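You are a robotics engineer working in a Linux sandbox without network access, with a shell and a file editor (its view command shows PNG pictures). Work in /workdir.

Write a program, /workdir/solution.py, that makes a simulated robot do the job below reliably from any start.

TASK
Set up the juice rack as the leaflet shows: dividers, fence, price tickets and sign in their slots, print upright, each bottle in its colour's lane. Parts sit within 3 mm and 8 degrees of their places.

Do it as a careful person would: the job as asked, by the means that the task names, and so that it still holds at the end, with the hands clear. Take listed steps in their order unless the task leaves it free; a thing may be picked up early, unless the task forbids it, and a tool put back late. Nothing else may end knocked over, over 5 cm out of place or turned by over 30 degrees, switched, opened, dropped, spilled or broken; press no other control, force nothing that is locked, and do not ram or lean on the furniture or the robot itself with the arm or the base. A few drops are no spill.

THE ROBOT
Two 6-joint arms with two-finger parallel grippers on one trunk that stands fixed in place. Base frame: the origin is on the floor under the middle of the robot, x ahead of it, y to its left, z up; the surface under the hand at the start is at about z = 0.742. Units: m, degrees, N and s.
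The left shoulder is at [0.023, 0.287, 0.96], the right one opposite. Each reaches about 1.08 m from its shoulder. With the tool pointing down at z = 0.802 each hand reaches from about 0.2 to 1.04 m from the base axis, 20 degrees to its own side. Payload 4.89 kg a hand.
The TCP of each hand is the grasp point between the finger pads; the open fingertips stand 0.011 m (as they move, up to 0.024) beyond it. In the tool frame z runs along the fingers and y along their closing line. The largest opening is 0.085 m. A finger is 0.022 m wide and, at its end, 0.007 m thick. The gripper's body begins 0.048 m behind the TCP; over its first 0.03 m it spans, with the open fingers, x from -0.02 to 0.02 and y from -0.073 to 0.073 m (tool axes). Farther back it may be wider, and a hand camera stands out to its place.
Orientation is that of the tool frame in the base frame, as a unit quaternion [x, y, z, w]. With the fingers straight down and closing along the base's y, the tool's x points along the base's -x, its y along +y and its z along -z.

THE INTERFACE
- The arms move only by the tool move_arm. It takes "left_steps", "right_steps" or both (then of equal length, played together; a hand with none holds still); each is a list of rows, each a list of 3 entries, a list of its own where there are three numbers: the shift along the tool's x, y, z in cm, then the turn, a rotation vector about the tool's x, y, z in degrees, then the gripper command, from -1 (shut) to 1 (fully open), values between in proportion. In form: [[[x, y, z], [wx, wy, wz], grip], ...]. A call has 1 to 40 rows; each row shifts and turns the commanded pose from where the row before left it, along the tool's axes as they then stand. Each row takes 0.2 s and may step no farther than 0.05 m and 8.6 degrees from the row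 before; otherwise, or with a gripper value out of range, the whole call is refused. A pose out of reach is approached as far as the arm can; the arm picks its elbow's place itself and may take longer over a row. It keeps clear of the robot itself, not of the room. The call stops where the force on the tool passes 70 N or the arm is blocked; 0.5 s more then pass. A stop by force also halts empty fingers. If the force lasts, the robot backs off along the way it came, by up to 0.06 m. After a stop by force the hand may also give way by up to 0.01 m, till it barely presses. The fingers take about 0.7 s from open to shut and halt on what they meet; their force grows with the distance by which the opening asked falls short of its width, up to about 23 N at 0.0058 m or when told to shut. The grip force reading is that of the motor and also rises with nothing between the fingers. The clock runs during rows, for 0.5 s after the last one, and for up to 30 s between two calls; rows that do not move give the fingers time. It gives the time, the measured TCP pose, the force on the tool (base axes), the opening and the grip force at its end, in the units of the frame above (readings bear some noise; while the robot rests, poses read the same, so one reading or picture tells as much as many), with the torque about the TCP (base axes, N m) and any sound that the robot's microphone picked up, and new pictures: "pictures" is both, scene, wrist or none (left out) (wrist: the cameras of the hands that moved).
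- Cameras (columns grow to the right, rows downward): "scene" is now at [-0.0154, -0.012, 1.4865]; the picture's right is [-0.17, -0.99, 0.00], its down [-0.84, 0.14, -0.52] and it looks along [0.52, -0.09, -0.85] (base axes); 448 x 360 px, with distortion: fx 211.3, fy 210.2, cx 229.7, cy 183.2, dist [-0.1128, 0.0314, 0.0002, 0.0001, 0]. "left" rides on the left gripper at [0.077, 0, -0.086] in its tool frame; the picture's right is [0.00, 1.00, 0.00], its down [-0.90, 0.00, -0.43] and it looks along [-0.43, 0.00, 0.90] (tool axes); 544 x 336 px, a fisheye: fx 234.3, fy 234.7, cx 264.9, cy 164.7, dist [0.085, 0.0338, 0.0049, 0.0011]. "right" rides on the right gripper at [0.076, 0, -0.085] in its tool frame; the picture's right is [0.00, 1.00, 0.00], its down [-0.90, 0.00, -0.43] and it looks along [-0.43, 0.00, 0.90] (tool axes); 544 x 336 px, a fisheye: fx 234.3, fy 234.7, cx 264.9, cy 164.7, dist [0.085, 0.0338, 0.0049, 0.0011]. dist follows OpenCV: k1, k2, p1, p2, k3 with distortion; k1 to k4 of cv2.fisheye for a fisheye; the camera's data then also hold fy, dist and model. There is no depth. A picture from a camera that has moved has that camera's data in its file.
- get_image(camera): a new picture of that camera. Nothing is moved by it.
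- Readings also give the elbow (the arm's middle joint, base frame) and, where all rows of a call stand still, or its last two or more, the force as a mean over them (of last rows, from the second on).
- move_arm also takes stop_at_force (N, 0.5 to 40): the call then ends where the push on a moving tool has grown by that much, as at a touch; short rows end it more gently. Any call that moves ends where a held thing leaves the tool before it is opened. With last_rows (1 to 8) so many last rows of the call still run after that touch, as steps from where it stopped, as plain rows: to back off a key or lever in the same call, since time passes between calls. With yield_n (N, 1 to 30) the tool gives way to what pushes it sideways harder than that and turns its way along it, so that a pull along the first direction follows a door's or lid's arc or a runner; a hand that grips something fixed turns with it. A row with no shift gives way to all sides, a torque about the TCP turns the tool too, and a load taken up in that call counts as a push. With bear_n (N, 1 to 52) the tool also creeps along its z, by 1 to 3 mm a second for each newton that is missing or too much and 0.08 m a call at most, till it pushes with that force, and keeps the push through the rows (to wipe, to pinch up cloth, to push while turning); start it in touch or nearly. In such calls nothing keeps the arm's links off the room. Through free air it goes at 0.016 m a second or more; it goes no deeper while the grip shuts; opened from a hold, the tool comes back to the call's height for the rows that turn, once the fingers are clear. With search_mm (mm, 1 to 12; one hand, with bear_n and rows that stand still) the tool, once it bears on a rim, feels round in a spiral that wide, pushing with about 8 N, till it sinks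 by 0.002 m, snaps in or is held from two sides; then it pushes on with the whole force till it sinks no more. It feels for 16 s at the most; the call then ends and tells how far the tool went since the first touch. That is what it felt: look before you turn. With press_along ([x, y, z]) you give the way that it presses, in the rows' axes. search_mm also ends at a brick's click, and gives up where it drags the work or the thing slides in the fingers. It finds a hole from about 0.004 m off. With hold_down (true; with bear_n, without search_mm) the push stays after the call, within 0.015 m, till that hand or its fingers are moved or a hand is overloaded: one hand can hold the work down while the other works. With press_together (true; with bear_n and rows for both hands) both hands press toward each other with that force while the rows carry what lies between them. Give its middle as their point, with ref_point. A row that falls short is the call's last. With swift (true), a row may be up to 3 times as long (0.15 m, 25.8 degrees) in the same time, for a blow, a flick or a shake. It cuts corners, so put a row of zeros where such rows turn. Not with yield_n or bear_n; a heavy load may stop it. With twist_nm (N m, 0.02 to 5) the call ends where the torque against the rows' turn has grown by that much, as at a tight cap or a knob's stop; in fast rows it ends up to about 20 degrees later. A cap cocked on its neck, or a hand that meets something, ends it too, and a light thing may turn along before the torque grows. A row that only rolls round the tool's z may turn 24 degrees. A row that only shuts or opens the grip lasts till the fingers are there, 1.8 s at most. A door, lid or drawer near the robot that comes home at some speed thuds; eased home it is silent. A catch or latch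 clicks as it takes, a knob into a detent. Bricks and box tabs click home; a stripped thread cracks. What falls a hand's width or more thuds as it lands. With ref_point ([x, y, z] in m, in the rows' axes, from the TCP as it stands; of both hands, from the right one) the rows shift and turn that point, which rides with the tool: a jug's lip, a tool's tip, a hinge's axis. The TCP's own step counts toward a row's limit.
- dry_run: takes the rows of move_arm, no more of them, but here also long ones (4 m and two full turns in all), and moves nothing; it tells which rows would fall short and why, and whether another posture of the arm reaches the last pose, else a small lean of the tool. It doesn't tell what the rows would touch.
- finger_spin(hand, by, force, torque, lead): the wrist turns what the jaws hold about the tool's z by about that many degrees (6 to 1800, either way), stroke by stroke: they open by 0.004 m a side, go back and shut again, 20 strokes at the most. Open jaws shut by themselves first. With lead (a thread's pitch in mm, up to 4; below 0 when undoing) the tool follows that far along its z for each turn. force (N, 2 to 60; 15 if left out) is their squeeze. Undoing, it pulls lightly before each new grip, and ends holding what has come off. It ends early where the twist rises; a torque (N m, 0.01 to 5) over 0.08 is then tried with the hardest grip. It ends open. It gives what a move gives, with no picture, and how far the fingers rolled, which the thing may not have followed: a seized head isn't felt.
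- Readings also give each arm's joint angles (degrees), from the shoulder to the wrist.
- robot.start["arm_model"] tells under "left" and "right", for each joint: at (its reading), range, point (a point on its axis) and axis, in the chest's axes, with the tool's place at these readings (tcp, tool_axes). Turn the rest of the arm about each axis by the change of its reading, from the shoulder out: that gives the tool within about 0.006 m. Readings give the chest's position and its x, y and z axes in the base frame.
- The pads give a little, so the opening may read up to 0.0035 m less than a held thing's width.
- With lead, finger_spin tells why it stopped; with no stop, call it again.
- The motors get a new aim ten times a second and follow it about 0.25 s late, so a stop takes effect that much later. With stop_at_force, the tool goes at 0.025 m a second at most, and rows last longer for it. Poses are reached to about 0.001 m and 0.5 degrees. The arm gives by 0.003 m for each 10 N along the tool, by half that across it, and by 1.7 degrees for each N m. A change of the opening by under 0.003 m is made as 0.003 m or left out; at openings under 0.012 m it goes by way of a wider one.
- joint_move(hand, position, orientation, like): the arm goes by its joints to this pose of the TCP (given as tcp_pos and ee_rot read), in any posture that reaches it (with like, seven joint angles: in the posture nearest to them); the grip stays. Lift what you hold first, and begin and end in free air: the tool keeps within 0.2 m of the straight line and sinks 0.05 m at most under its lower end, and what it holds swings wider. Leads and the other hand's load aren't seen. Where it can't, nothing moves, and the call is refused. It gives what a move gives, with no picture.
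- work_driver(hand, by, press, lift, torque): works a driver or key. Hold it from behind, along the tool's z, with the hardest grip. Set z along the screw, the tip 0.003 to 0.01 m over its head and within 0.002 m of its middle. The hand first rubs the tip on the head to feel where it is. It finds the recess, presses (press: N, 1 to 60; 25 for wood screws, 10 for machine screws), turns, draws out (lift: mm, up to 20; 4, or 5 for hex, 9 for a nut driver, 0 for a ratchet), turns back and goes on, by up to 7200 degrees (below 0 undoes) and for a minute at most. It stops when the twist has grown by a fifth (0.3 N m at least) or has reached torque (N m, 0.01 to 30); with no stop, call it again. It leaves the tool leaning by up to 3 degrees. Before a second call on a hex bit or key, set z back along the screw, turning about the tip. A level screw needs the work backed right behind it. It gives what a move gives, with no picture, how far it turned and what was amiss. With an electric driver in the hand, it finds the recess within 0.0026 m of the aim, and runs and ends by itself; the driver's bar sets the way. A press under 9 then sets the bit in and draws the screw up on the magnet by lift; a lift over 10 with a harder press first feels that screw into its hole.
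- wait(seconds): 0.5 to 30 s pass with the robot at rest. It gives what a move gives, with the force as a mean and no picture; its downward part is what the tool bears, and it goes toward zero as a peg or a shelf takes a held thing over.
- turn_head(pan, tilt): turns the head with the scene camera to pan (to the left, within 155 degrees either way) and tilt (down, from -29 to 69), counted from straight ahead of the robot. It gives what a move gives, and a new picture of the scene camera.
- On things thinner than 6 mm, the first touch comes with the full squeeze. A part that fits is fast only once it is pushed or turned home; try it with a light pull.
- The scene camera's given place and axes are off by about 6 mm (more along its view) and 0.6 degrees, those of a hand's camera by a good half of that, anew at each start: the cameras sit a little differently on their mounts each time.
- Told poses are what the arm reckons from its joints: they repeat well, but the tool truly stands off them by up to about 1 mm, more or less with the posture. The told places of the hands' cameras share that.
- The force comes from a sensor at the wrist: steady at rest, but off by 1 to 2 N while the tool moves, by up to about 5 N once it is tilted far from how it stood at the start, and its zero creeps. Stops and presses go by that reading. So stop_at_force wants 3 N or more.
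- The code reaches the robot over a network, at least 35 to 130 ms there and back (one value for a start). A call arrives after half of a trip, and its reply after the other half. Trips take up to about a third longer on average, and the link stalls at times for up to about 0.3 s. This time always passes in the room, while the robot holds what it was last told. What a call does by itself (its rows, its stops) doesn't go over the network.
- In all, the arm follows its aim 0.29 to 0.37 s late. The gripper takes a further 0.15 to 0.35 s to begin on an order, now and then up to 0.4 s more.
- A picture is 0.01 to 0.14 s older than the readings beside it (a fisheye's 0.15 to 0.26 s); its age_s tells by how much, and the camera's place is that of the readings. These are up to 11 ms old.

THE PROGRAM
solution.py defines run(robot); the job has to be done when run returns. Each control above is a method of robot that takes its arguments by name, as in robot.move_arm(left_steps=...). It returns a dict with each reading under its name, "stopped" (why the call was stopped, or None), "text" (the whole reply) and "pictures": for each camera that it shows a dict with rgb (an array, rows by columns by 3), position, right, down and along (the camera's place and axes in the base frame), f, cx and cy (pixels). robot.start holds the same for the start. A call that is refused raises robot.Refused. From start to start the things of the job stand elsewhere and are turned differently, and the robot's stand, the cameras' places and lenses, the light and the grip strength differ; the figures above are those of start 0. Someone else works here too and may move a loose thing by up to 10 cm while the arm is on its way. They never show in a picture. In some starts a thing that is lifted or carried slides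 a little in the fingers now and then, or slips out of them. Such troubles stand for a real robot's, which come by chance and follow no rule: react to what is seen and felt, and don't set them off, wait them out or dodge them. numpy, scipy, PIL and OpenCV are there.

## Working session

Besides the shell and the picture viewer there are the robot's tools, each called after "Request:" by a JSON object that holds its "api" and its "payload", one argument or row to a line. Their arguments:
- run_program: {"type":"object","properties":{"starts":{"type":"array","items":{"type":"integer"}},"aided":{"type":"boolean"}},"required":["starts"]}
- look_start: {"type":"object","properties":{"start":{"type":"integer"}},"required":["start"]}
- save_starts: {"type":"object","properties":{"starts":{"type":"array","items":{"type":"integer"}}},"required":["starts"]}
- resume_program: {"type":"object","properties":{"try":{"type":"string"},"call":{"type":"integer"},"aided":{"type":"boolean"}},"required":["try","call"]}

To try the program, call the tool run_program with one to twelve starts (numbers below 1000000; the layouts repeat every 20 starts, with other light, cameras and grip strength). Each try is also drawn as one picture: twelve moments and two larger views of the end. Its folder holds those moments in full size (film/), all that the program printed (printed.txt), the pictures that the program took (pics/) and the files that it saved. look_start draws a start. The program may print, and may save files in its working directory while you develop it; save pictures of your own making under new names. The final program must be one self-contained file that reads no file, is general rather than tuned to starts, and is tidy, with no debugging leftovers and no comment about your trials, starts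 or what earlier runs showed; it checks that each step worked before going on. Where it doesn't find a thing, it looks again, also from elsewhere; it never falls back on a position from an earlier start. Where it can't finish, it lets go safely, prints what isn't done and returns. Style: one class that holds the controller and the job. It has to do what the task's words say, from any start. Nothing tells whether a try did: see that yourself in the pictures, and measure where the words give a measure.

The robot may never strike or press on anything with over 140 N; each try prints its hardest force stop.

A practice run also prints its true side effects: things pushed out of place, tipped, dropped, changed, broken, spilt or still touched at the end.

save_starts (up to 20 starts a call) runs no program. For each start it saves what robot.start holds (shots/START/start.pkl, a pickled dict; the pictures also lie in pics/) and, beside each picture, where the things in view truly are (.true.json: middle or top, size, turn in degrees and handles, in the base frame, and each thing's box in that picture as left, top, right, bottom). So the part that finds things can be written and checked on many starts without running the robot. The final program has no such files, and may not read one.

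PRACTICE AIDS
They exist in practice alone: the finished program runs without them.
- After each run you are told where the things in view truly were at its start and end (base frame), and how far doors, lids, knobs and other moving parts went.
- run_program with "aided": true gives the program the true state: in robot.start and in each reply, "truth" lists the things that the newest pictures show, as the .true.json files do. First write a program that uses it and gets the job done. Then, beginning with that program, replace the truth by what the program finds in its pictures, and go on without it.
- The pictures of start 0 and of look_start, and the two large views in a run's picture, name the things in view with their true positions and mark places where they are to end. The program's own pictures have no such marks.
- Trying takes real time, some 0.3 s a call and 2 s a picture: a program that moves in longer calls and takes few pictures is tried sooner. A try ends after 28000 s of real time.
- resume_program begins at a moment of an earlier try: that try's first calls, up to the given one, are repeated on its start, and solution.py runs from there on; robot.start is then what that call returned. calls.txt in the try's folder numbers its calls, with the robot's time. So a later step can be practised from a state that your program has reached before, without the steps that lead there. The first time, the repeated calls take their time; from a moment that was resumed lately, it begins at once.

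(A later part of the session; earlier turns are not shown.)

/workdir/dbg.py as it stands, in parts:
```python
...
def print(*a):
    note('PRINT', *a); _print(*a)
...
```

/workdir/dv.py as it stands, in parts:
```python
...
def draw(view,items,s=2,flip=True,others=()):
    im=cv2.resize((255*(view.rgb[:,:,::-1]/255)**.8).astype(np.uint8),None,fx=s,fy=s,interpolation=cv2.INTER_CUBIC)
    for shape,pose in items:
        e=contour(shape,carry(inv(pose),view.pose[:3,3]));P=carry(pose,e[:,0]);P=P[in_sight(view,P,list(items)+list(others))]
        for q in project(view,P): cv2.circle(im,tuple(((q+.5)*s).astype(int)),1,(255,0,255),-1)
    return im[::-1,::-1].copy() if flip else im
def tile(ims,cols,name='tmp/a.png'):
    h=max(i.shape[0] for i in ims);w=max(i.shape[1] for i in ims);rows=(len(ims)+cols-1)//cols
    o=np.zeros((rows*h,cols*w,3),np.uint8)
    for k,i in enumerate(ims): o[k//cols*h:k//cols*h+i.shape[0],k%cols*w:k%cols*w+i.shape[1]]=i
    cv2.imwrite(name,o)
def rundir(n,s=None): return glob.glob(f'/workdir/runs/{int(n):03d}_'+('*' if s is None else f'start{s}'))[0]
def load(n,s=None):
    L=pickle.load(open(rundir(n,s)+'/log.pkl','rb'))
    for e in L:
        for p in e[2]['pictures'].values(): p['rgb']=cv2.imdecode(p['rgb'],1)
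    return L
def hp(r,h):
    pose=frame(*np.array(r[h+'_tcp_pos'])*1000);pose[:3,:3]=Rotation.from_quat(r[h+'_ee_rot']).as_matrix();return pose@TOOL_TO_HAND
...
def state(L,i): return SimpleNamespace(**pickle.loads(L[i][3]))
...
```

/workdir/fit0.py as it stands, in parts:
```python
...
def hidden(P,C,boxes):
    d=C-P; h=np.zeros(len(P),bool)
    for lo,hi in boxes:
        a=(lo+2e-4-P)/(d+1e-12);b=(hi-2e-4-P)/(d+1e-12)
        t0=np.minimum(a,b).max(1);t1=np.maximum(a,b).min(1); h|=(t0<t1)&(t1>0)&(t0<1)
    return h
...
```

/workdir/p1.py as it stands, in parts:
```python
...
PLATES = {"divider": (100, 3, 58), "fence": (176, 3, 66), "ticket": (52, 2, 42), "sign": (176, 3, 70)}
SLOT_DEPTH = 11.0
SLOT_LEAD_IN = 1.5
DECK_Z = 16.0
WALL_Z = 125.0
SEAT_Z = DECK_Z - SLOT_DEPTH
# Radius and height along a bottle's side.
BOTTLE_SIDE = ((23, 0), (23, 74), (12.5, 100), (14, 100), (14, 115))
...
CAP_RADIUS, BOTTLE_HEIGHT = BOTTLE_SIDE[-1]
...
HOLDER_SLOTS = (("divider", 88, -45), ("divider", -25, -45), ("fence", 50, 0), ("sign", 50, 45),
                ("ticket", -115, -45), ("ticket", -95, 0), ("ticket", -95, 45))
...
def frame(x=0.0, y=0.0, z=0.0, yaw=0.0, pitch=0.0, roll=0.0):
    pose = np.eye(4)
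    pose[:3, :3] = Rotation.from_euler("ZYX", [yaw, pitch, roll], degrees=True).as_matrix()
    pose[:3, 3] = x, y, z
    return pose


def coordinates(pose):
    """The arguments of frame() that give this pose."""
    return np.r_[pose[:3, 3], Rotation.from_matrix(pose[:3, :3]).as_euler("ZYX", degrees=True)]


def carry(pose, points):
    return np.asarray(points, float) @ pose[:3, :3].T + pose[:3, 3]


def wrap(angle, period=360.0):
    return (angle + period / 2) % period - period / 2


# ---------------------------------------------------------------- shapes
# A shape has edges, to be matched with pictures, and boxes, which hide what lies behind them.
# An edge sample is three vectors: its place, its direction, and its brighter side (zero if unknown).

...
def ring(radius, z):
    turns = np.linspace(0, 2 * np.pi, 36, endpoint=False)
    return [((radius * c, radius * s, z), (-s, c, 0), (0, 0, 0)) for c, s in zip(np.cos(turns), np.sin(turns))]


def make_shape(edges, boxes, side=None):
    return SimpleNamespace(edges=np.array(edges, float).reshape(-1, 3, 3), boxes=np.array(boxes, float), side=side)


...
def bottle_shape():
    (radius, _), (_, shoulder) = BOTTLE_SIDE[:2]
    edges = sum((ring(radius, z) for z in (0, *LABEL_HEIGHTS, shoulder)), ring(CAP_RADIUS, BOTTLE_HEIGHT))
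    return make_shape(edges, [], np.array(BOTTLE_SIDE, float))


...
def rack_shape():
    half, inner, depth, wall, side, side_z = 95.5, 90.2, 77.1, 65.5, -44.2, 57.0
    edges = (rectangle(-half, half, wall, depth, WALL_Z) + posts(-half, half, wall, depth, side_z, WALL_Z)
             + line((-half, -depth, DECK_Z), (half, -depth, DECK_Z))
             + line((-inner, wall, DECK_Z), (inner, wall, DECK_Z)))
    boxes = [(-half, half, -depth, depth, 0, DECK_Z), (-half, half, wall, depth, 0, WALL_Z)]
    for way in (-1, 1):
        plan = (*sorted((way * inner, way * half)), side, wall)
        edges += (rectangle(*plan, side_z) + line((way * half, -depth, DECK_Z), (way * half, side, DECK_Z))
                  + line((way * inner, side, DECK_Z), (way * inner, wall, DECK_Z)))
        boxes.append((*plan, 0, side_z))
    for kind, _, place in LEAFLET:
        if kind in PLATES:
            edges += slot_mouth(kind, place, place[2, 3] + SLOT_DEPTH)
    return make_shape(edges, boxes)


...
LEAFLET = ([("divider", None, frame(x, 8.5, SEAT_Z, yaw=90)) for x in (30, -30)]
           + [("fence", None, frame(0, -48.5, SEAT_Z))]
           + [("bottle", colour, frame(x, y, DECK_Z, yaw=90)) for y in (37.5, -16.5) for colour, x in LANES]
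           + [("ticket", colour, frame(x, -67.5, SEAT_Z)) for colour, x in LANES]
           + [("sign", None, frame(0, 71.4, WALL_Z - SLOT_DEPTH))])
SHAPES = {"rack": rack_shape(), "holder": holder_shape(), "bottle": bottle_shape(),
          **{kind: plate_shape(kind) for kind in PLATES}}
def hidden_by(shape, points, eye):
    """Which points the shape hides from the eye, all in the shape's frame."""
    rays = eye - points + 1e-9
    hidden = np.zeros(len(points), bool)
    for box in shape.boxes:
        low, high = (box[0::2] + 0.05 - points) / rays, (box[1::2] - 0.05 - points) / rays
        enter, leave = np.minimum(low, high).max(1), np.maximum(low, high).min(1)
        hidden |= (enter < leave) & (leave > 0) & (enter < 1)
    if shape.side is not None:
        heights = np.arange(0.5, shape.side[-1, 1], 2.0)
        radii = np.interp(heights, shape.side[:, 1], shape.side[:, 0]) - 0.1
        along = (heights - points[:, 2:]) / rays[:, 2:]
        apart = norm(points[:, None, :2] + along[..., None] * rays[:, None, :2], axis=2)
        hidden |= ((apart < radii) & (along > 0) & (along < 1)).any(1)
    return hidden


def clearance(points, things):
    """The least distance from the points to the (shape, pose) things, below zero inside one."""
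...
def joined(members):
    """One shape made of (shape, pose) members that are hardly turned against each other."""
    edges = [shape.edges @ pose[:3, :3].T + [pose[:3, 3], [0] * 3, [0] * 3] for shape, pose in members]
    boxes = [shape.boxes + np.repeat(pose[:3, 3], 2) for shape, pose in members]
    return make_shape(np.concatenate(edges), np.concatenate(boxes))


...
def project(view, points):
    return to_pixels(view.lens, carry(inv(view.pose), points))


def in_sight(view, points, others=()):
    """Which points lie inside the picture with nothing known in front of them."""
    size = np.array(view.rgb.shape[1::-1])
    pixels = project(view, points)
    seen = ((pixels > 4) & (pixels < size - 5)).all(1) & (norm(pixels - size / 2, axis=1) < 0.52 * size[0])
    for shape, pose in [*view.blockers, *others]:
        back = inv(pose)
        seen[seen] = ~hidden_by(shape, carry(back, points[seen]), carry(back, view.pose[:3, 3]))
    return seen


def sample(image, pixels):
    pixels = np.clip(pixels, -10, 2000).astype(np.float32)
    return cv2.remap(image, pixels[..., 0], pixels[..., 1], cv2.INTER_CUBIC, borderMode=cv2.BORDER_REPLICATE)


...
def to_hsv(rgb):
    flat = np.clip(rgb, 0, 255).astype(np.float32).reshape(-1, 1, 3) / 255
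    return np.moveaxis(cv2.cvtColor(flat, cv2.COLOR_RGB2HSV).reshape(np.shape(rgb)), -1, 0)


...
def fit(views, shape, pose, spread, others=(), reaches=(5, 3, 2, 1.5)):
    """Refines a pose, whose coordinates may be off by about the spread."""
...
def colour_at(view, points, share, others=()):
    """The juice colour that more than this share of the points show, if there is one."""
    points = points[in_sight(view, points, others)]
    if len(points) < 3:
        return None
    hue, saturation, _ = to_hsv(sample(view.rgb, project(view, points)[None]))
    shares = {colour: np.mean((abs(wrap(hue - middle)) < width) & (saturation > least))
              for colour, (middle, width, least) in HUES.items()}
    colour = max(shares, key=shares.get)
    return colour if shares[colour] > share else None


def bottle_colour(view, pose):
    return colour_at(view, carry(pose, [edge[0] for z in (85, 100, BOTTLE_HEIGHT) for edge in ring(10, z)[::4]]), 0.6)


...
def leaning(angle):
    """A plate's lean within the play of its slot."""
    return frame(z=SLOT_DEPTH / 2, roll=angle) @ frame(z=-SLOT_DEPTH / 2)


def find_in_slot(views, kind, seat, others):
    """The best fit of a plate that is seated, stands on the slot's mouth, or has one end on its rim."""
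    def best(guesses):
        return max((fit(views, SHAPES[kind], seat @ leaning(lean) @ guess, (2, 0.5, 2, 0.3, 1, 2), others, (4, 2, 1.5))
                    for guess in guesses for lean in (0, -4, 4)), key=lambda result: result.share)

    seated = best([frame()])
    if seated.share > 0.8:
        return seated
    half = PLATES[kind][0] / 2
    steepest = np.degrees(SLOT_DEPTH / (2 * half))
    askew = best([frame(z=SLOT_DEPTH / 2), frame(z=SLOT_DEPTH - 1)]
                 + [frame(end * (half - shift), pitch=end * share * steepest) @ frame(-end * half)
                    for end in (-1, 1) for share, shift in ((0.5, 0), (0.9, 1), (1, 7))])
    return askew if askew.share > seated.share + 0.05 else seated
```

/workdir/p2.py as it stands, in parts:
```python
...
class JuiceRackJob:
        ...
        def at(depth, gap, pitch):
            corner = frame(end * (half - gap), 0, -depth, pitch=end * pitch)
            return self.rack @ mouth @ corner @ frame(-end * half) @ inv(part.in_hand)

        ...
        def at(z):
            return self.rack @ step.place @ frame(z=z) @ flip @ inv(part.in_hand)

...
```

View /workdir/tmp/a.png

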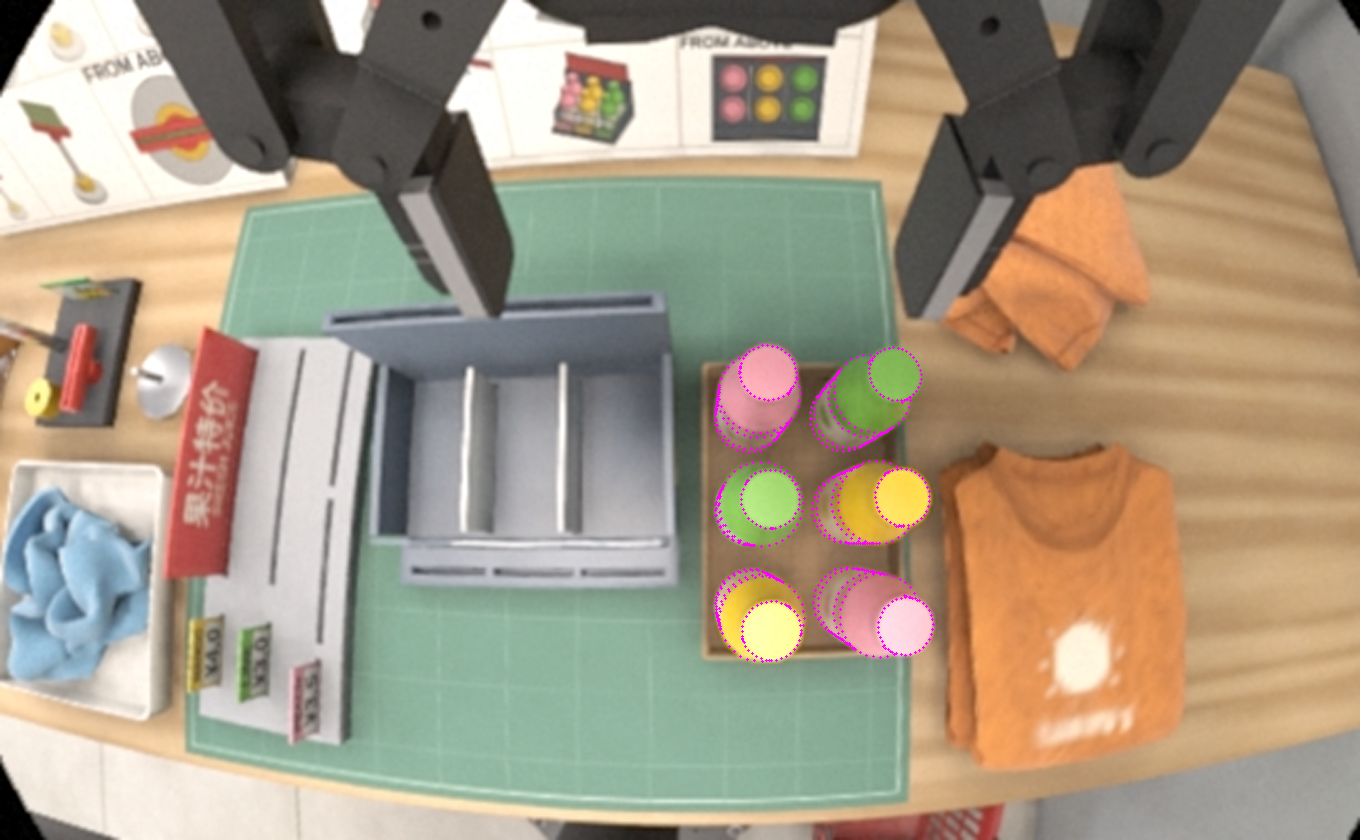

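```bash
cd /workdir && cat > sc.py <<'E'
"usage: sc.py run [starts]: end errors of an aided run against the true rack"
from dv import *
def score(n,s,verbose=True):
    L=pickle.load(open(rundir(n,s)+'/log.pkl','rb'));st=state(L,len(L)-1)
    T=next(e[2]['truth'] for e in L[::-1] if e[2].get('truth'))
    rk=next(t for e in L[::-1] for t in e[2].get('truth',[]) if 'rack' in t['name'] and 'juice' in t['name'])
    R=frame(*np.array(rk['centre'][:2])*1000,742,coordinates(st.rack)[3]);out=[]
    for k,c,p in LEAFLET:
        ht=PLATES[k][2] if k in PLATES else 115;exp=carry(p,(0,0,ht/2))
        C=[(carry(inv(R),np.array(t['centre'])*1000)-exp,t['tilt']) for t in T if k in t['name'] and (c is None or c in t['name']) and 'tray' not in t['name'] and 'holder' not in t['name']]
        out.append(min(C,key=lambda a:norm(a[0])) if C else (np.full(3,np.nan),0))
    if verbose: print(s,' '.join(f"{k[0]}{norm(e):.1f}/{t}" for (k,_,_),(e,t) in zip(LEAFLET,out)))
    return np.array([e for e,t in out]),coordinates(R)[3]
if __name__=='__main__':
    n=sys.argv[1];S=sys.argv[2:] or sorted(int(d.split('start')[1]) for d in glob.glob(f'/workdir/runs/{int(n):03d}_*'))
    A=[score(n,s) for s in S]
    if os.environ.get('B'):
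        for s,(E,y) in zip(S,A): print(s,round(y),E[3:9,:2].round(1).tolist())
        E=np.array([a[0] for a in A]);E[~(norm(E,axis=2)<6)]=np.nan;print(np.nanmean(E,0).T,np.nanstd(E,0).T,sep='\n')
E
B=1 python sc.py 12; grep -h "in hand" runs/012_start[0137]/notes.txt | cut -c1-100 | head -24; grep -h -o '"marks.*' shots/0/pics/000_scene.true.json | head -c 600; python -c "
import json;d=json.load(open('/workdir/shots/0/pics/000_scene.true.json'));print(d.keys());print({k:v for k,v in d.items() if k!='things'})" | cut -c1-1500
```

```text
0 d0.2/0 d0.9/0 f0.5/0 b1.4/0 b0.9/0 b0.6/0 b1.4/0 b1.5/0 b0.9/0 t1.4/5 t2.0/5 t17.4/15 s202.4/0
1 d0.3/0 d0.6/0 f1.0/0 b0.9/0 b2.1/0 b1.9/0 b1.7/0 b0.9/0 b0.6/0 t2.0/5 t0.5/0 t1.9/5 s3.2/0
2 d1.3/0 d0.9/0 f0.5/0 b0.8/0 b1.2/0 b0.9/0 b1.2/0 b0.9/0 b13.5/0 t297.8/0 t362.2/0 t369.1/0 s275.6/0
3 d1.5/0 d1.1/0 f1.0/0 b0.6/0 b0.8/0 b1.0/0 b1.0/0 b1.1/0 b1.7/0 t0.8/5 t0.4/0 t0.9/0 s3.2/0
4 d0.5/0 d0.9/0 f0.7/0 b2.2/0 b0.6/0 b0.9/0 b0.8/0 b1.2/0 b2.1/0 t1.3/5 t1.8/5 t0.5/0 s321.9/5
7 d0.7/0 d1.3/0 f0.8/0 b2.2/0 b1.3/0 b2.2/0 b2.9/0 b54.5/0 b0.7/0 t0.8/0 t1.3/0 t0.2/0 s3.4/3
0 -7 [[1.1, 0.7], [0.8, -0.2], [0.4, -0.0], [1.2, 0.3], [-0.3, 1.4], [-0.6, 0.5]]
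1 -22 [[-0.5, -0.6], [-2.0, -0.6], [-0.8, -1.7], [-1.6, 0.1], [0.4, -0.6], [-0.1, -0.2]]
2 100 [[-0.5, -0.5], [0.5, -1.0], [0.6, -0.4], [0.9, -0.6], [-0.1, -0.8], [-0.1, -1.1]]
3 75 [[0.3, 0.2], [-0.5, -0.4], [-0.4, -0.8], [-0.8, 0.1], [-0.0, 1.0], [-0.4, -1.6]]
4 169 [[-2.1, -0.5], [-0.3, 0.2], [0.6, -0.3], [-0.6, -0.3], [-0.6, -1.0], [-1.8, -0.9]]
7 -88 [[1.1, 1.8], [1.0, 0.5], [0.1, 2.2], [0.6, 2.8], [1.0, 54.5], [-0.5, 0.2]]
[[-0.02  0.18  0.29 -0.09 -0.09  0.07 -0.04 -0.11 -0.67  0.09  0.62  0.17  0.37]
 [ 0.69  0.74 -0.02  0.2  -0.25 -0.17  0.43  0.01 -0.39 -0.39 -0.82 -0.05 -0.51]
 [ 0.    0.    0.   -0.5  -0.5  -0.5  -0.5  -0.5  -0.5   0.    0.    0.   -3.  ]]
[[0.29 0.47 0.37 1.1  1.01 0.55 1.04 0.34 0.59 0.56 0.33 0.26 0.65]
 [0.51 0.42 0.63 0.86 0.48 1.16 1.11 0.97 0.75 1.14 0.84 1.02 0.99]
 [0.   0.   0.   0.   0.   0.   0.   0.   0.   0.   0.   0.   0.  ]]
[103]    in hand [ 0.33 -0.17  3.54  0.   -1.43 -0.19] 0.64 TRUE [-0.3 -0.7 -0. ] 0 [0.771, 0.887]
[117]    in hand [ 0.4   0.2   3.65  0.   -1.56 -0.24] 0.73 TRUE [-0.1 -0.1 -0.2] 0 [0.772, 0.887]
[131]    in hand [ 0.66 -0.02  2.43  0.   -1.47 -0.24] 0.72 TRUE [ 0.3 -0.5  0.2] 0 [0.772, 0.887]
[145]    in hand [-0.62 -0.09  2.09 -0.   -0.54 -0.12] 0.62 TRUE [ 0.  0. -0.] 0 [0.772, 0.887]
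[159]    in hand [ 0.03  0.14  0.74 -0.    0.19  0.05] 0.69 TRUE [ 1.   0.2 -0.6] 0 [0.772, 0.887]
[173]    in hand [-0.99  0.38  1.14  0.    0.1   0.2 ] 0.66 TRUE [0.  0.4 0. ] 0 [0.771, 0.887]
[82]    in hand [ 0.56  0.9   3.65 -0.   -1.6  -0.05] 0.62 TRUE [1.2 0.9 0.3] 0 [0.772, 0.887]
[96]    in hand [ 0.23  0.2   2.79  0.   -1.28 -0.34] 0.53 TRUE [-0.   0.6  0.6] 0 [0.772, 0.887]
[110]    in hand [-0.07  0.23  1.66 -0.   -0.93 -0.12] 0.55 TRUE [-0.3  0.9  0.6] 0 [0.771, 0.886]
[124]    in hand [-0.73 -0.36  1.35  0.   -0.68 -0.37] 0.58 TRUE [ 0.9  0.4 -0.3] 0 [0.771, 0.887]
[138]    in hand [-0.64  0.04  1.08 -0.   -0.22 -0.24] 0.66 TRUE [ 0.9  0.9 -0.2] 0 [0.771, 0.887]
[152]    in hand [-0.01  0.9   1.06 -0.   -0.53  0.  ] 0.52 TRUE [0.5 1.2 0.2] 1 [0.771, 0.886]
[82]    in hand [-0.73 -0.3  -0.24  0.    0.28  0.  ] 0.78 TRUE [ 0.3 -0.2 -0.5] 0 [0.772, 0.887]
[96]    in hand [-0.71 -0.3  -0.59  0.    0.27 -0.04] 0.85 TRUE [ 1.  -0.5 -0.6] 0 [0.772, 0.887]
[110]    in hand [-0.68 -0.05 -0.34  0.    0.1   0.07] 0.78 TRUE [ 0.3  0.  -0. ] 0 [0.771, 0.886]
[124]    in hand [-0.22 -0.63  0.59 -0.   -0.41 -0.04] 0.76 TRUE [ 0.7 -0.6 -0.1] 0 [0.771, 0.887]
[138]    in hand [-0.38  0.12  0.39  0.    0.18  0.44] 0.69 TRUE [ 0.3 -0.2  0. ] 0 [0.771, 0.886]
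[152]    in hand [-1.37 -0.41  0.94  0.    0.84  0.  ] 0.79 TRUE [ 0.2 -0.5  0.1] 0 [0.772, 0.887]
[98]    in hand [ 0.55 -0.4   4.65 -0.   -1.3  -0.11] 0.78 TRUE [ 0.2 -0.1  0. ] 0 [0.772, 0.887]
[112]    in hand [ 0.1   0.01  5.03 -0.   -1.39  0.  ] 0.76 TRUE [0.3 0.1 0.6] 0 [0.771, 0.886]
[126]    in hand [ 0.11 -0.54  4.01 -0.   -1.14 -0.07] 0.69 TRUE [ 0.9 -0.4 -0.2] 0 [0.772, 0.887]
[140]    in hand [ 0.12 -0.69  4.59 -0.   -1.19 -0.22] 0.72 TRUE [ 1.  -0.8 -0.2] 0 [0.772, 0.887]
[158]    in hand [-0.78 -0.42  1.81 -0.   -0.26  0.  ] 0.71 TRUE [-0.2 -0.1  0.2] 0 [0.771, 0.886]
dict_keys(['time_s', 'things'])
{'time_s': 0.0}
```

```bash
cd /workdir && cat > tmp/q.py <<'E'
import sys; sys.path.insert(0,'/workdir')
from dv import *
import re
rows=[]
for s in (0,1,2,3,4,7):
    L=pickle.load(open(rundir(12,s)+'/log.pkl','rb'))
    rk=next(t for t in L[0][2]['truth'] if 'juice rack' in t['name'])
    for l in open(rundir(12,s)+'/notes.txt'):
        if 'in hand' in l:
            i=int(re.match(r'\[(\d+)',l)[1])
            # i-3 travel, i-2 pic, i-1 hover, i pic, i+1 down, i+2 open, i+3 up
            e=lambda k,j: (hp(L[k][2],'right')-state(L,j).aim)[:2,3]
            tb=lambda k:min((np.array(t['centre'][:2])*1000 for t in L[k][2]['truth'] if 'juice bottle' in t['name']),key=lambda c:norm(c-hp(L[k][2],'right')[:2,3]))
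            rows.append(np.r_[s,e(i-3,i-2),e(i-1,i),e(i+1,i+2),e(i+2,i+2),tb(i+1)-hp(L[i+1][2],'right')[:2,3],tb(i+3)-tb(i+1),state(L,i-1).rack[:2,3]-np.array(rk['centre'][:2])*1000,state(L,i+1).rack[:2,3]-np.array(rk['centre'][:2])*1000])
R=np.array(rows);print('s travel hover down open | true-hand | release | rack1 rack2');np.set_printoptions(precision=1);print(R[[0,2,4,6,7,8,12,14,18,23,24,25,29,30,31,32,33]]);np.set_printoptions(precision=2);print(R.mean(0),R.std(0),sep='\n')
print((R[:,5:7]-R[:,3:5]).std(0))
E
python tmp/q.py; grep -h calib runs/012_start*/notes.txt | cut -c1-150
```

```text
s travel hover down open | true-hand | release | rack1 rack2
[[ 0.  -0.3  0.3  0.3  0.4  0.9  0.1  0.9  0.1  0.3  0.7  0.   0.   0.1  0.5 -0.1  0.2]
 [ 0.  -0.2 -0.3  0.9 -0.7  0.6 -0.7  0.6 -0.7 -0.1  0.7  0.   0.  -0.2  0.  -0.1  0.1]
 [ 0.  -0.4 -0.  -0.2 -0.7 -0.9  0.4 -0.9  0.4  0.8  2.2  0.   0.   0.1  0.1  0.1 -0.3]
 [ 1.   0.4 -0.2  0.5  0.5  0.7 -0.   0.7 -0.  -0.1  0.8 -1.   0.   0.1 -1.  -0.1 -0.7]
 [ 1.  -1.1  0.4 -0.9 -0.5 -1.2 -0.7 -1.2 -0.7 -0.4  0.7  0.   1.  -0.3 -0.5 -0.2 -0.5]
 [ 1.  -0.8 -0.3 -0.1 -1.  -0.5 -1.2 -0.6 -1.2 -0.2  1.2  0.   0.  -0.3 -0.3 -0.3 -0.2]
 [ 2.   0.2 -0.7  0.8 -0.2  0.8 -0.4  0.8 -0.3 -0.2 -0.3  0.  -1.  -0.7  1.3 -0.6  1.2]
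 [ 2.  -0.1 -0.4 -0.2 -0.1  0.   0.1  0.   0.1  0.4 -0.4  0.   0.  -0.6  1.1 -0.4  0.8]
 [ 3.  -0.4 -0.1  0.9  0.2  0.5 -0.   0.5 -0.  -1.  -0.2  0.   0.  -0.5 -0.2 -0.3 -0. ]
 [ 4.   0.3  0.3  1.   0.7  0.6  0.6  0.6  0.6  0.4  0.8  1.  -1.  -0.1 -0.8  0.  -0.7]
 [ 4.   0.  -0.4  0.6 -0.6  0.8 -0.8  0.8 -0.8 -0.6  1.2  0.   0.   0.2 -0.9 -0.  -0.7]
 [ 4.  -0.1  0.1 -0.1  0.1  0.1  0.2  0.1  0.2  0.2  1.3 -1.   0.   0.2 -1.   0.2 -0.8]
 [ 7.   0.1  0.3  0.   0.4 -0.   0.3 -0.   0.3  1.7  0.   0.   0.   0.3 -0.5  0.2 -0.5]
 [ 7.  -0.  -0.1 -1.   0.2 -0.7 -0.7 -0.7 -0.7  1.9  0.1  0.   0.   0.3 -0.7  0.2 -0.5]
 [ 7.  -0.7  0.4  0.5  0.6  0.6  0.7  0.6  0.7  2.2 -0.3  0.   0.   0.9 -0.4  0.8 -0.5]
 [ 7.   0.3  0.5  1.6  1.   2.2  0.9  2.1  0.9 -0.8 -0.8  0.   0.  -0.1 -0.7 -0.3 -0.6]
 [ 7.   0.5  0.5  0.2  0.8  0.   0.3  0.   0.3 -0.6  0.3  0.   0.   0.3 -0.3  0.4 -0.1]]
[ 2.74 -0.1  -0.01  0.31 -0.    0.41 -0.01  0.36 -0.01  0.06  0.24  0.03  0.   -0.09 -0.16 -0.1  -0.16]
[2.21 0.39 0.33 0.6  0.58 0.68 0.59 0.66 0.59 0.77 0.84 0.57 0.34 0.36 0.69 0.3  0.65]
[0.34 0.39]
[9] calib left [0.8, 0.86, 0.83, 0.88] [ 3.26 -2.91 -2.9   0.04  0.16  0.03] [496.95 -21.43 742.07  -6.49   0.     0.  ] 0.8
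[94] calib right [0.57, 0.28, 0.66, 0.26] [ 1.33 -1.35 -9.65  0.33  0.1  -0.12] [497.09 -21.7  741.91  -6.44   0.     0.  ] 0.56
[9] calib left [0.93, 0.95, 0.87, 0.93] [ 0.23 -0.45  0.7   0.21  0.    0.04] [384.13 -31.26 742.04 -22.06   0.     0.  ] 0.92
[73] calib right [0.82, 0.76, 0.72, 0.82] [ 2.58 -0.01 -2.91 -0.22  0.5   0.07] [384.71 -30.52 741.83 -21.91   0.     0.  ] 0.61
[9] calib left [0.87, 0.81, 0.83, 0.8] [-0.6  -0.18 -1.92 -0.18 -0.05  0.14] [538.9  -24.26 741.97 100.23   0.     0.  ] 0.8
[84] calib right [0.72, 0.45, 0.54, 0.48] [ 3.08  0.81  0.29  0.09 -0.25 -0.16] [538.44 -23.72 741.97 100.19   0.     0.  ] 0.44
[9] calib left [0.93, 0.82, 0.77, 0.65] [-3.69 -0.29 -2.24  0.42  0.07 -0.23] [451.12 -87.34 742.03  75.17   0.     0.  ] 0.74
[73] calib right [0.8, 0.21, 0.64, 0.67] [-2.48  3.85  7.64 -0.07  0.11 -0.02] [451.66 -87.08 741.98  75.18   0.     0.  ] 0.62
[9] calib left [0.81, 0.8, 0.61, 0.36] [-3.52  2.1   8.21 -0.35 -0.16 -0.27] [582.64   0.92 742.05 168.88   0.     0.  ] 0.64
[73] calib right [0.41, 0.64, 0.6, 0.7] [-0.9   0.89  2.72  0.3   0.13 -0.31] [583.27   0.32 741.94 168.57   0.     0.  ] 0.26
[81] calib right [0.41, 0.67, 0.6, 0.69] [-1.28  1.02  2.93  0.12  0.25 -0.3 ] [583.21   0.58 741.94 168.8    0.     0.  ] 0.36
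[9] calib left [0.88, 0.93, 0.68, 0.82] [-5.   -1.85  1.62  0.08 -0.03 -0.03] [493.95  -1.78 742.07 -88.46   0.     0.  ] 0.75
[89] calib right [0.67, 0.68, 0.66, 0.74] [ 1.34 -3.18 -2.47 -0.27  0.16 -0.1 ] [492.84  -1.51 741.92 -88.2    0.     0.  ] 0.64
```

```bash
cd /workdir && cp p1.py tmp/p1_v1.py && cp p2.py tmp/p2_v1.py && python - <<'E'
s=open('p1.py').read()
def rep(a,b):
    global s
    assert s.count(a)==1,(s.count(a),a)
    s=s.replace(a,b)
rep("SLOT_DEPTH = 11.0\n",'SLOT_DEPTHS = {"divider": 11, "fence": 11, "ticket": 11, "sign": 14}\n')
rep("SEAT_Z = DECK_Z - SLOT_DEPTH\n","SEAT_Z = 5.0\n")
rep("# A shape has edges, to be matched with pictures, and boxes, which hide what lies behind them.\n",
    "# A shape has edges, to be matched with pictures. What lies behind it is hidden by its boxes, by its\n# round side, or by its members, which are (shape, pose).\n")
rep('''def make_shape(edges, boxes, side=None):
    return SimpleNamespace(edges=np.array(edges, float).reshape(-1, 3, 3), boxes=np.array(boxes, float), side=side)''',
'''def make_shape(edges, boxes=(), side=None, members=()):
    return SimpleNamespace(edges=np.array(edges, float).reshape(-1, 3, 3), boxes=np.array(boxes, float),
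                           side=side, members=members)''')
rep("make_shape(edges, [], np.array(BOTTLE_SIDE, float))","make_shape(edges, side=np.array(BOTTLE_SIDE, float))")
rep("place[2, 3] + SLOT_DEPTH)","place[2, 3] + SLOT_DEPTHS[kind])")
rep("WALL_Z - SLOT_DEPTH))])",'WALL_Z - SLOT_DEPTHS["sign"]))])')
rep('''(along > 0) & (along < 1)).any(1)
''','''(along > 0) & (along < 1)).any(1)
    for member, pose in shape.members:
        back = inv(pose)
        hidden[~hidden] = hidden_by(member, carry(back, points[~hidden]), carry(back, eye))
''')
rep('''    """One shape made of (shape, pose) members that are hardly turned against each other."""
    edges = [shape.edges @ pose[:3, :3].T + [pose[:3, 3], [0] * 3, [0] * 3] for shape, pose in members]
    boxes = [shape.boxes + np.repeat(pose[:3, 3], 2) for shape, pose in members]
    return make_shape(np.concatenate(edges), np.concatenate(boxes))''',
'''    """One shape made of (shape, pose) members."""
    edges = [shape.edges @ pose[:3, :3].T + [pose[:3, 3], [0] * 3, [0] * 3] for shape, pose in members]
    return make_shape(np.concatenate(edges), members=members)''')
rep('''    for shape, pose in [*view.blockers, *others]:
        back = inv(pose)
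        seen[seen] = ~hidden_by(shape, carry(back, points[seen]), carry(back, view.pose[:3, 3]))
    return seen''','''    seen[seen] = ~hidden_by(make_shape([], members=[*view.blockers, *others]), points[seen], view.pose[:3, 3])
    return seen''')
rep('''    hue, saturation, _ = to_hsv(sample(view.rgb, project(view, points)[None]))
    shares = {colour: np.mean((abs(wrap(hue - middle)) < width) & (saturation > least))''',
'''    hue, saturation, value = to_hsv(sample(view.rgb, project(view, points)[None]))
    saturation[value > 0.97] *= 2  # Glare pales a colour.
    shares = {colour: np.mean((abs(wrap(hue - middle)) < width) & (saturation > least))''')
rep('''    return colour_at(view, carry(pose, [edge[0] for z in (85, 100, BOTTLE_HEIGHT) for edge in ring(10, z)[::4]]), 0.6)''',
'''    points = [edge[0] for radius, z in ((18, 80), (15, 90), (9, BOTTLE_HEIGHT)) for edge in ring(radius, z)[::4]]
    return colour_at(view, carry(pose, points), 0.6)''')
rep("    return frame(z=SLOT_DEPTH / 2, roll=angle) @ frame(z=-SLOT_DEPTH / 2)","    return frame(z=6, roll=angle) @ frame(z=-6)")
i=s.index("def find_in_slot")
s=s[:i]+'''def find_in_slot(views, kind, seat, others):
    """The best fit of a plate that is seated, stands on the slot's mouth, or has one end on its rim."""
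    def best(guesses, spread):
        return max((fit(views, SHAPES[kind], seat @ leaning(lean) @ guess, spread, others, (3, 2, 1.5))
                    for guess in guesses for lean in (0, -4, 4)), key=lambda result: result.share + result.quality)

    seated = best([frame()], (0.5, 0.3, 0.1, 0.2, 0, 2))
    if seated.share > 0.8:
        return seated
    half, depth = PLATES[kind][0] / 2, SLOT_DEPTHS[kind]
    steepest = np.degrees(depth / (2 * half))
    guesses = [frame(end * (half - shift), pitch=end * share * steepest) @ frame(-end * half)
               for end in (-1, 1) for share, shift in ((0.5, 0), (0.9, 1), (1, 7))]
    askew = best(guesses + [frame(z=depth / 2), frame(z=depth - 1)], (2, 0.3, 0.2, 0.2, 0.2, 2))
    seated.alt = askew #dev
    askew.alt = seated #dev
    return askew if askew.share > seated.share + 0.1 else seated
'''
open('p1.py','w').write(s)
E
cat > t8.py <<'E'
from dv import *
import re
from multiprocessing import Pool
def things(st,but=None):
    f=[(SHAPES['rack'],st.rack),(SHAPES['holder'],st.holder)]+[(SHAPES[p.kind],p.pose) for p in st.stock]+[(SHAPES[p.kind],st.rack@p.place) for p in st.placed]
    return f
def job(s):
    L=load(12,s);out=[]
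    for l in open(rundir(12,s)+'/notes.txt'):
        i=int(re.match(r'\[(\d+)',l)[1])
        def present(kind,seat):
            c=carry(seat,(0,0,PLATES[kind][2]/2));return any(kind in t['name'] and norm(np.array(t['centre'])*1000-c)<8 for j in (i,i-2) for t in L[j][2]['truth'])
        if ' holder ' in l:
            st=state(L,i+1);V=[at(L,j)[0] for j in (i-2,i)]
            P=[(k,st.holder@frame(x,y,4)) for k,x,y in HOLDER_SLOTS]
            for k,seat in P:
                o=[(SHAPES['rack'],st.rack),(SHAPES['holder'],st.holder)]+[(SHAPES[a],b) for a,b in P if b is not seat and present(a,b)]
                t=time.time();r=find_in_slot(V,k,seat,o);out.append(('H',k,present(k,seat),s,i,r.share,r.quality,(inv(seat)@r.pose)[2,3]>1.5,getattr(r,'alt',r).share,time.time()-t))
        if ' check ' in l and L[i][1]['camera']=='left':
            st=state(L,i);V=[at(L,j)[0] for j in (i-2,i)]
            done=[p.place for p in st.placed];todo=[(k,p) for k,c,p in LEAFLET if k!='bottle' and not any(norm(p[:2]-d[:2])<1 for d in done)][:2]
            for k,p in todo:
                t=time.time();seat=st.rack@p;r=find_in_slot(V,k,seat,things(st));out.append(('R',k,present(k,seat),s,i,r.share,r.quality,(inv(seat)@r.pose)[2,3]>1.5,getattr(r,'alt',r).share,time.time()-t))
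    return out
if __name__=='__main__':
    O=sum(Pool(2).map(job,(0,1,2,3,4,7)),[])
    for w in 'HR':
        for k in PLATES:
            for p in (True,False):
                o=[x for x in O if x[:3]==(w,k,p)]
                if o: print(w,k,p,len(o),'share',np.percentile([x[5] for x in o],[0,10,50,90,100]),'q',np.percentile([x[6] for x in o],[0,10,50,90,100]),'askew',[x[3:5] for x in o if x[7]][:3] if p else sum(x[7] for x in o),'t',round(max(x[9] for x in o),1))
E
OMP_NUM_THREADS=1 OPENBLAS_NUM_THREADS=1 python t8.py
```

```text
multiprocessing.pool.RemoteTraceback: 
"""
Traceback (most recent call last):
  File "/workdir/t8.py", line 20, in job
    st=state(L,i);V=[at(L,j)[0] for j in (i-2,i)]
                     ~~^^^^^
  File "/workdir/dv.py", line 32, in at
    st=SimpleNamespace(**pickle.loads(L[i][3]));h=L[i][1]['camera'];r=next(L[j][2] for j in range(i,-1,-1) if 'time' in L[j][2])
                                                  ~~~~~~~^^^^^^^^^^
KeyError: 'camera'
"""

The above exception was the direct cause of the following exception:

Traceback (most recent call last):
  File "/workdir/t8.py", line 26, in <module>
    O=sum(Pool(2).map(job,(0,1,2,3,4,7)),[])
          ~~~~~~~~~~~^^^^^^^^^^^^^^^^^^^
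KeyError: 'camera'
```

```bash
cd /workdir && sed -i "s/V=\[at(L,j)\[0\] for j in (i-2,i)\]/V=[at(L,j)[0] for j in [j for j in range(i+1) if L[j][0]=='get_image'][-2:]]/" t8.py && OMP_NUM_THREADS=1 OPENBLAS_NUM_THREADS=1 python t8.py
```

```text
H divider True 12 share [0.7  0.77 0.85 0.92 0.93] q [0.54 0.55 0.74 0.89 0.9 ] askew [] t 0.7
H divider False 14 share [0.2  0.2  0.33 0.42 0.44] q [0.   0.   0.05 0.14 0.16] askew 2 t 0.9
H fence True 8 share [0.78 0.8  0.87 0.94 0.96] q [0.49 0.5  0.68 0.82 0.94] askew [] t 0.6
H fence False 5 share [0.25 0.32 0.46 0.54 0.57] q [0.08 0.1  0.13 0.2  0.25] askew 4 t 0.8
H ticket True 33 share [0.67 0.7  0.79 0.88 0.91] q [0.51 0.55 0.64 0.83 0.9 ] askew [] t 0.8
H ticket False 6 share [0.32 0.34 0.37 0.39 0.4 ] q [0.04 0.06 0.1  0.29 0.29] askew 0 t 0.5
H sign True 13 share [0.67 0.69 0.78 0.8  0.83] q [0.48 0.55 0.62 0.69 0.75] askew [] t 0.9
R divider True 12 share [0.66 0.75 0.86 0.94 0.96] q [0.12 0.21 0.59 0.93 0.98] askew [(2, 30)] t 0.7
R divider False 6 share [0.07 0.09 0.17 0.3  0.3 ] q [0.   0.   0.   0.08 0.11] askew 2 t 0.8
R fence True 10 share [0.83 0.86 0.92 0.96 0.96] q [0.52 0.55 0.81 0.93 0.94] askew [] t 0.1
R fence False 5 share [0.27 0.31 0.42 0.63 0.66] q [0.05 0.05 0.06 0.4  0.48] askew 0 t 0.7
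R ticket True 14 share [0.59 0.63 0.81 0.9  0.94] q [0.32 0.39 0.55 0.81 0.95] askew [(4, 184)] t 0.9
R ticket False 9 share [0.24 0.26 0.38 0.4  0.44] q [0.08 0.1  0.14 0.31 0.33] askew 1 t 0.8
R sign True 3 share [0.8  0.81 0.86 0.9  0.92] q [0.4  0.43 0.54 0.65 0.68] askew [] t 0.9
R sign False 3 share [0.   0.05 0.23 0.42 0.46] q [0. 0. 0. 0. 0.] askew 2 t 0.6
```

```bash
cd /workdir && cat > tmp/q.py <<'E'
import sys; sys.path.insert(0,'/workdir')
from t8 import *
ims=[]
for s,i,n in ((2,30,0),(4,184,9)):
    L=load(12,s);st=state(L,i);V=[at(L,j)[0] for j in [j for j in range(i+1) if L[j][0]=='get_image'][-2:]]
    k,c,p=LEAFLET[n];seat=st.rack@p;r=find_in_slot(V,k,seat,things(st))
    for q in (r,r.alt): print(coordinates(inv(seat)@q.pose),q.share,q.quality,[len(m.points) for m in q.matches])
    for v in V:
        c=project(v,carry(seat,(0,0,20))).astype(int)*5
        for q in (r,r.alt):
            im=draw(v,[(SHAPES[k],q.pose)],5,False,things(st));ims.append(im[max(0,c[1]-200):c[1]+200,max(0,c[0]-200):c[0]+200][::-1,::-1])
tile(ims,4)
E
python tmp/q.py
```

```text
[ 0.18 -0.03  5.48  0.01  0.01 -4.1 ] 0.8658536585365854 0.6586216476857292 [1, 78]
[ 0.22 -0.43  0.01  0.01  0.   -3.44] 0.7468354430379747 0.4504519321512994 [2, 74]
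[ 1.39  0.32  2.9  -0.38 -6.04  4.5 ] 0.6235294117647059 0.4528026325669753 [29, 53]
[-0.39  0.47  0.    0.05 -0.    3.94] 0.4358974358974359 0.2110452498373102 [26, 49]
```

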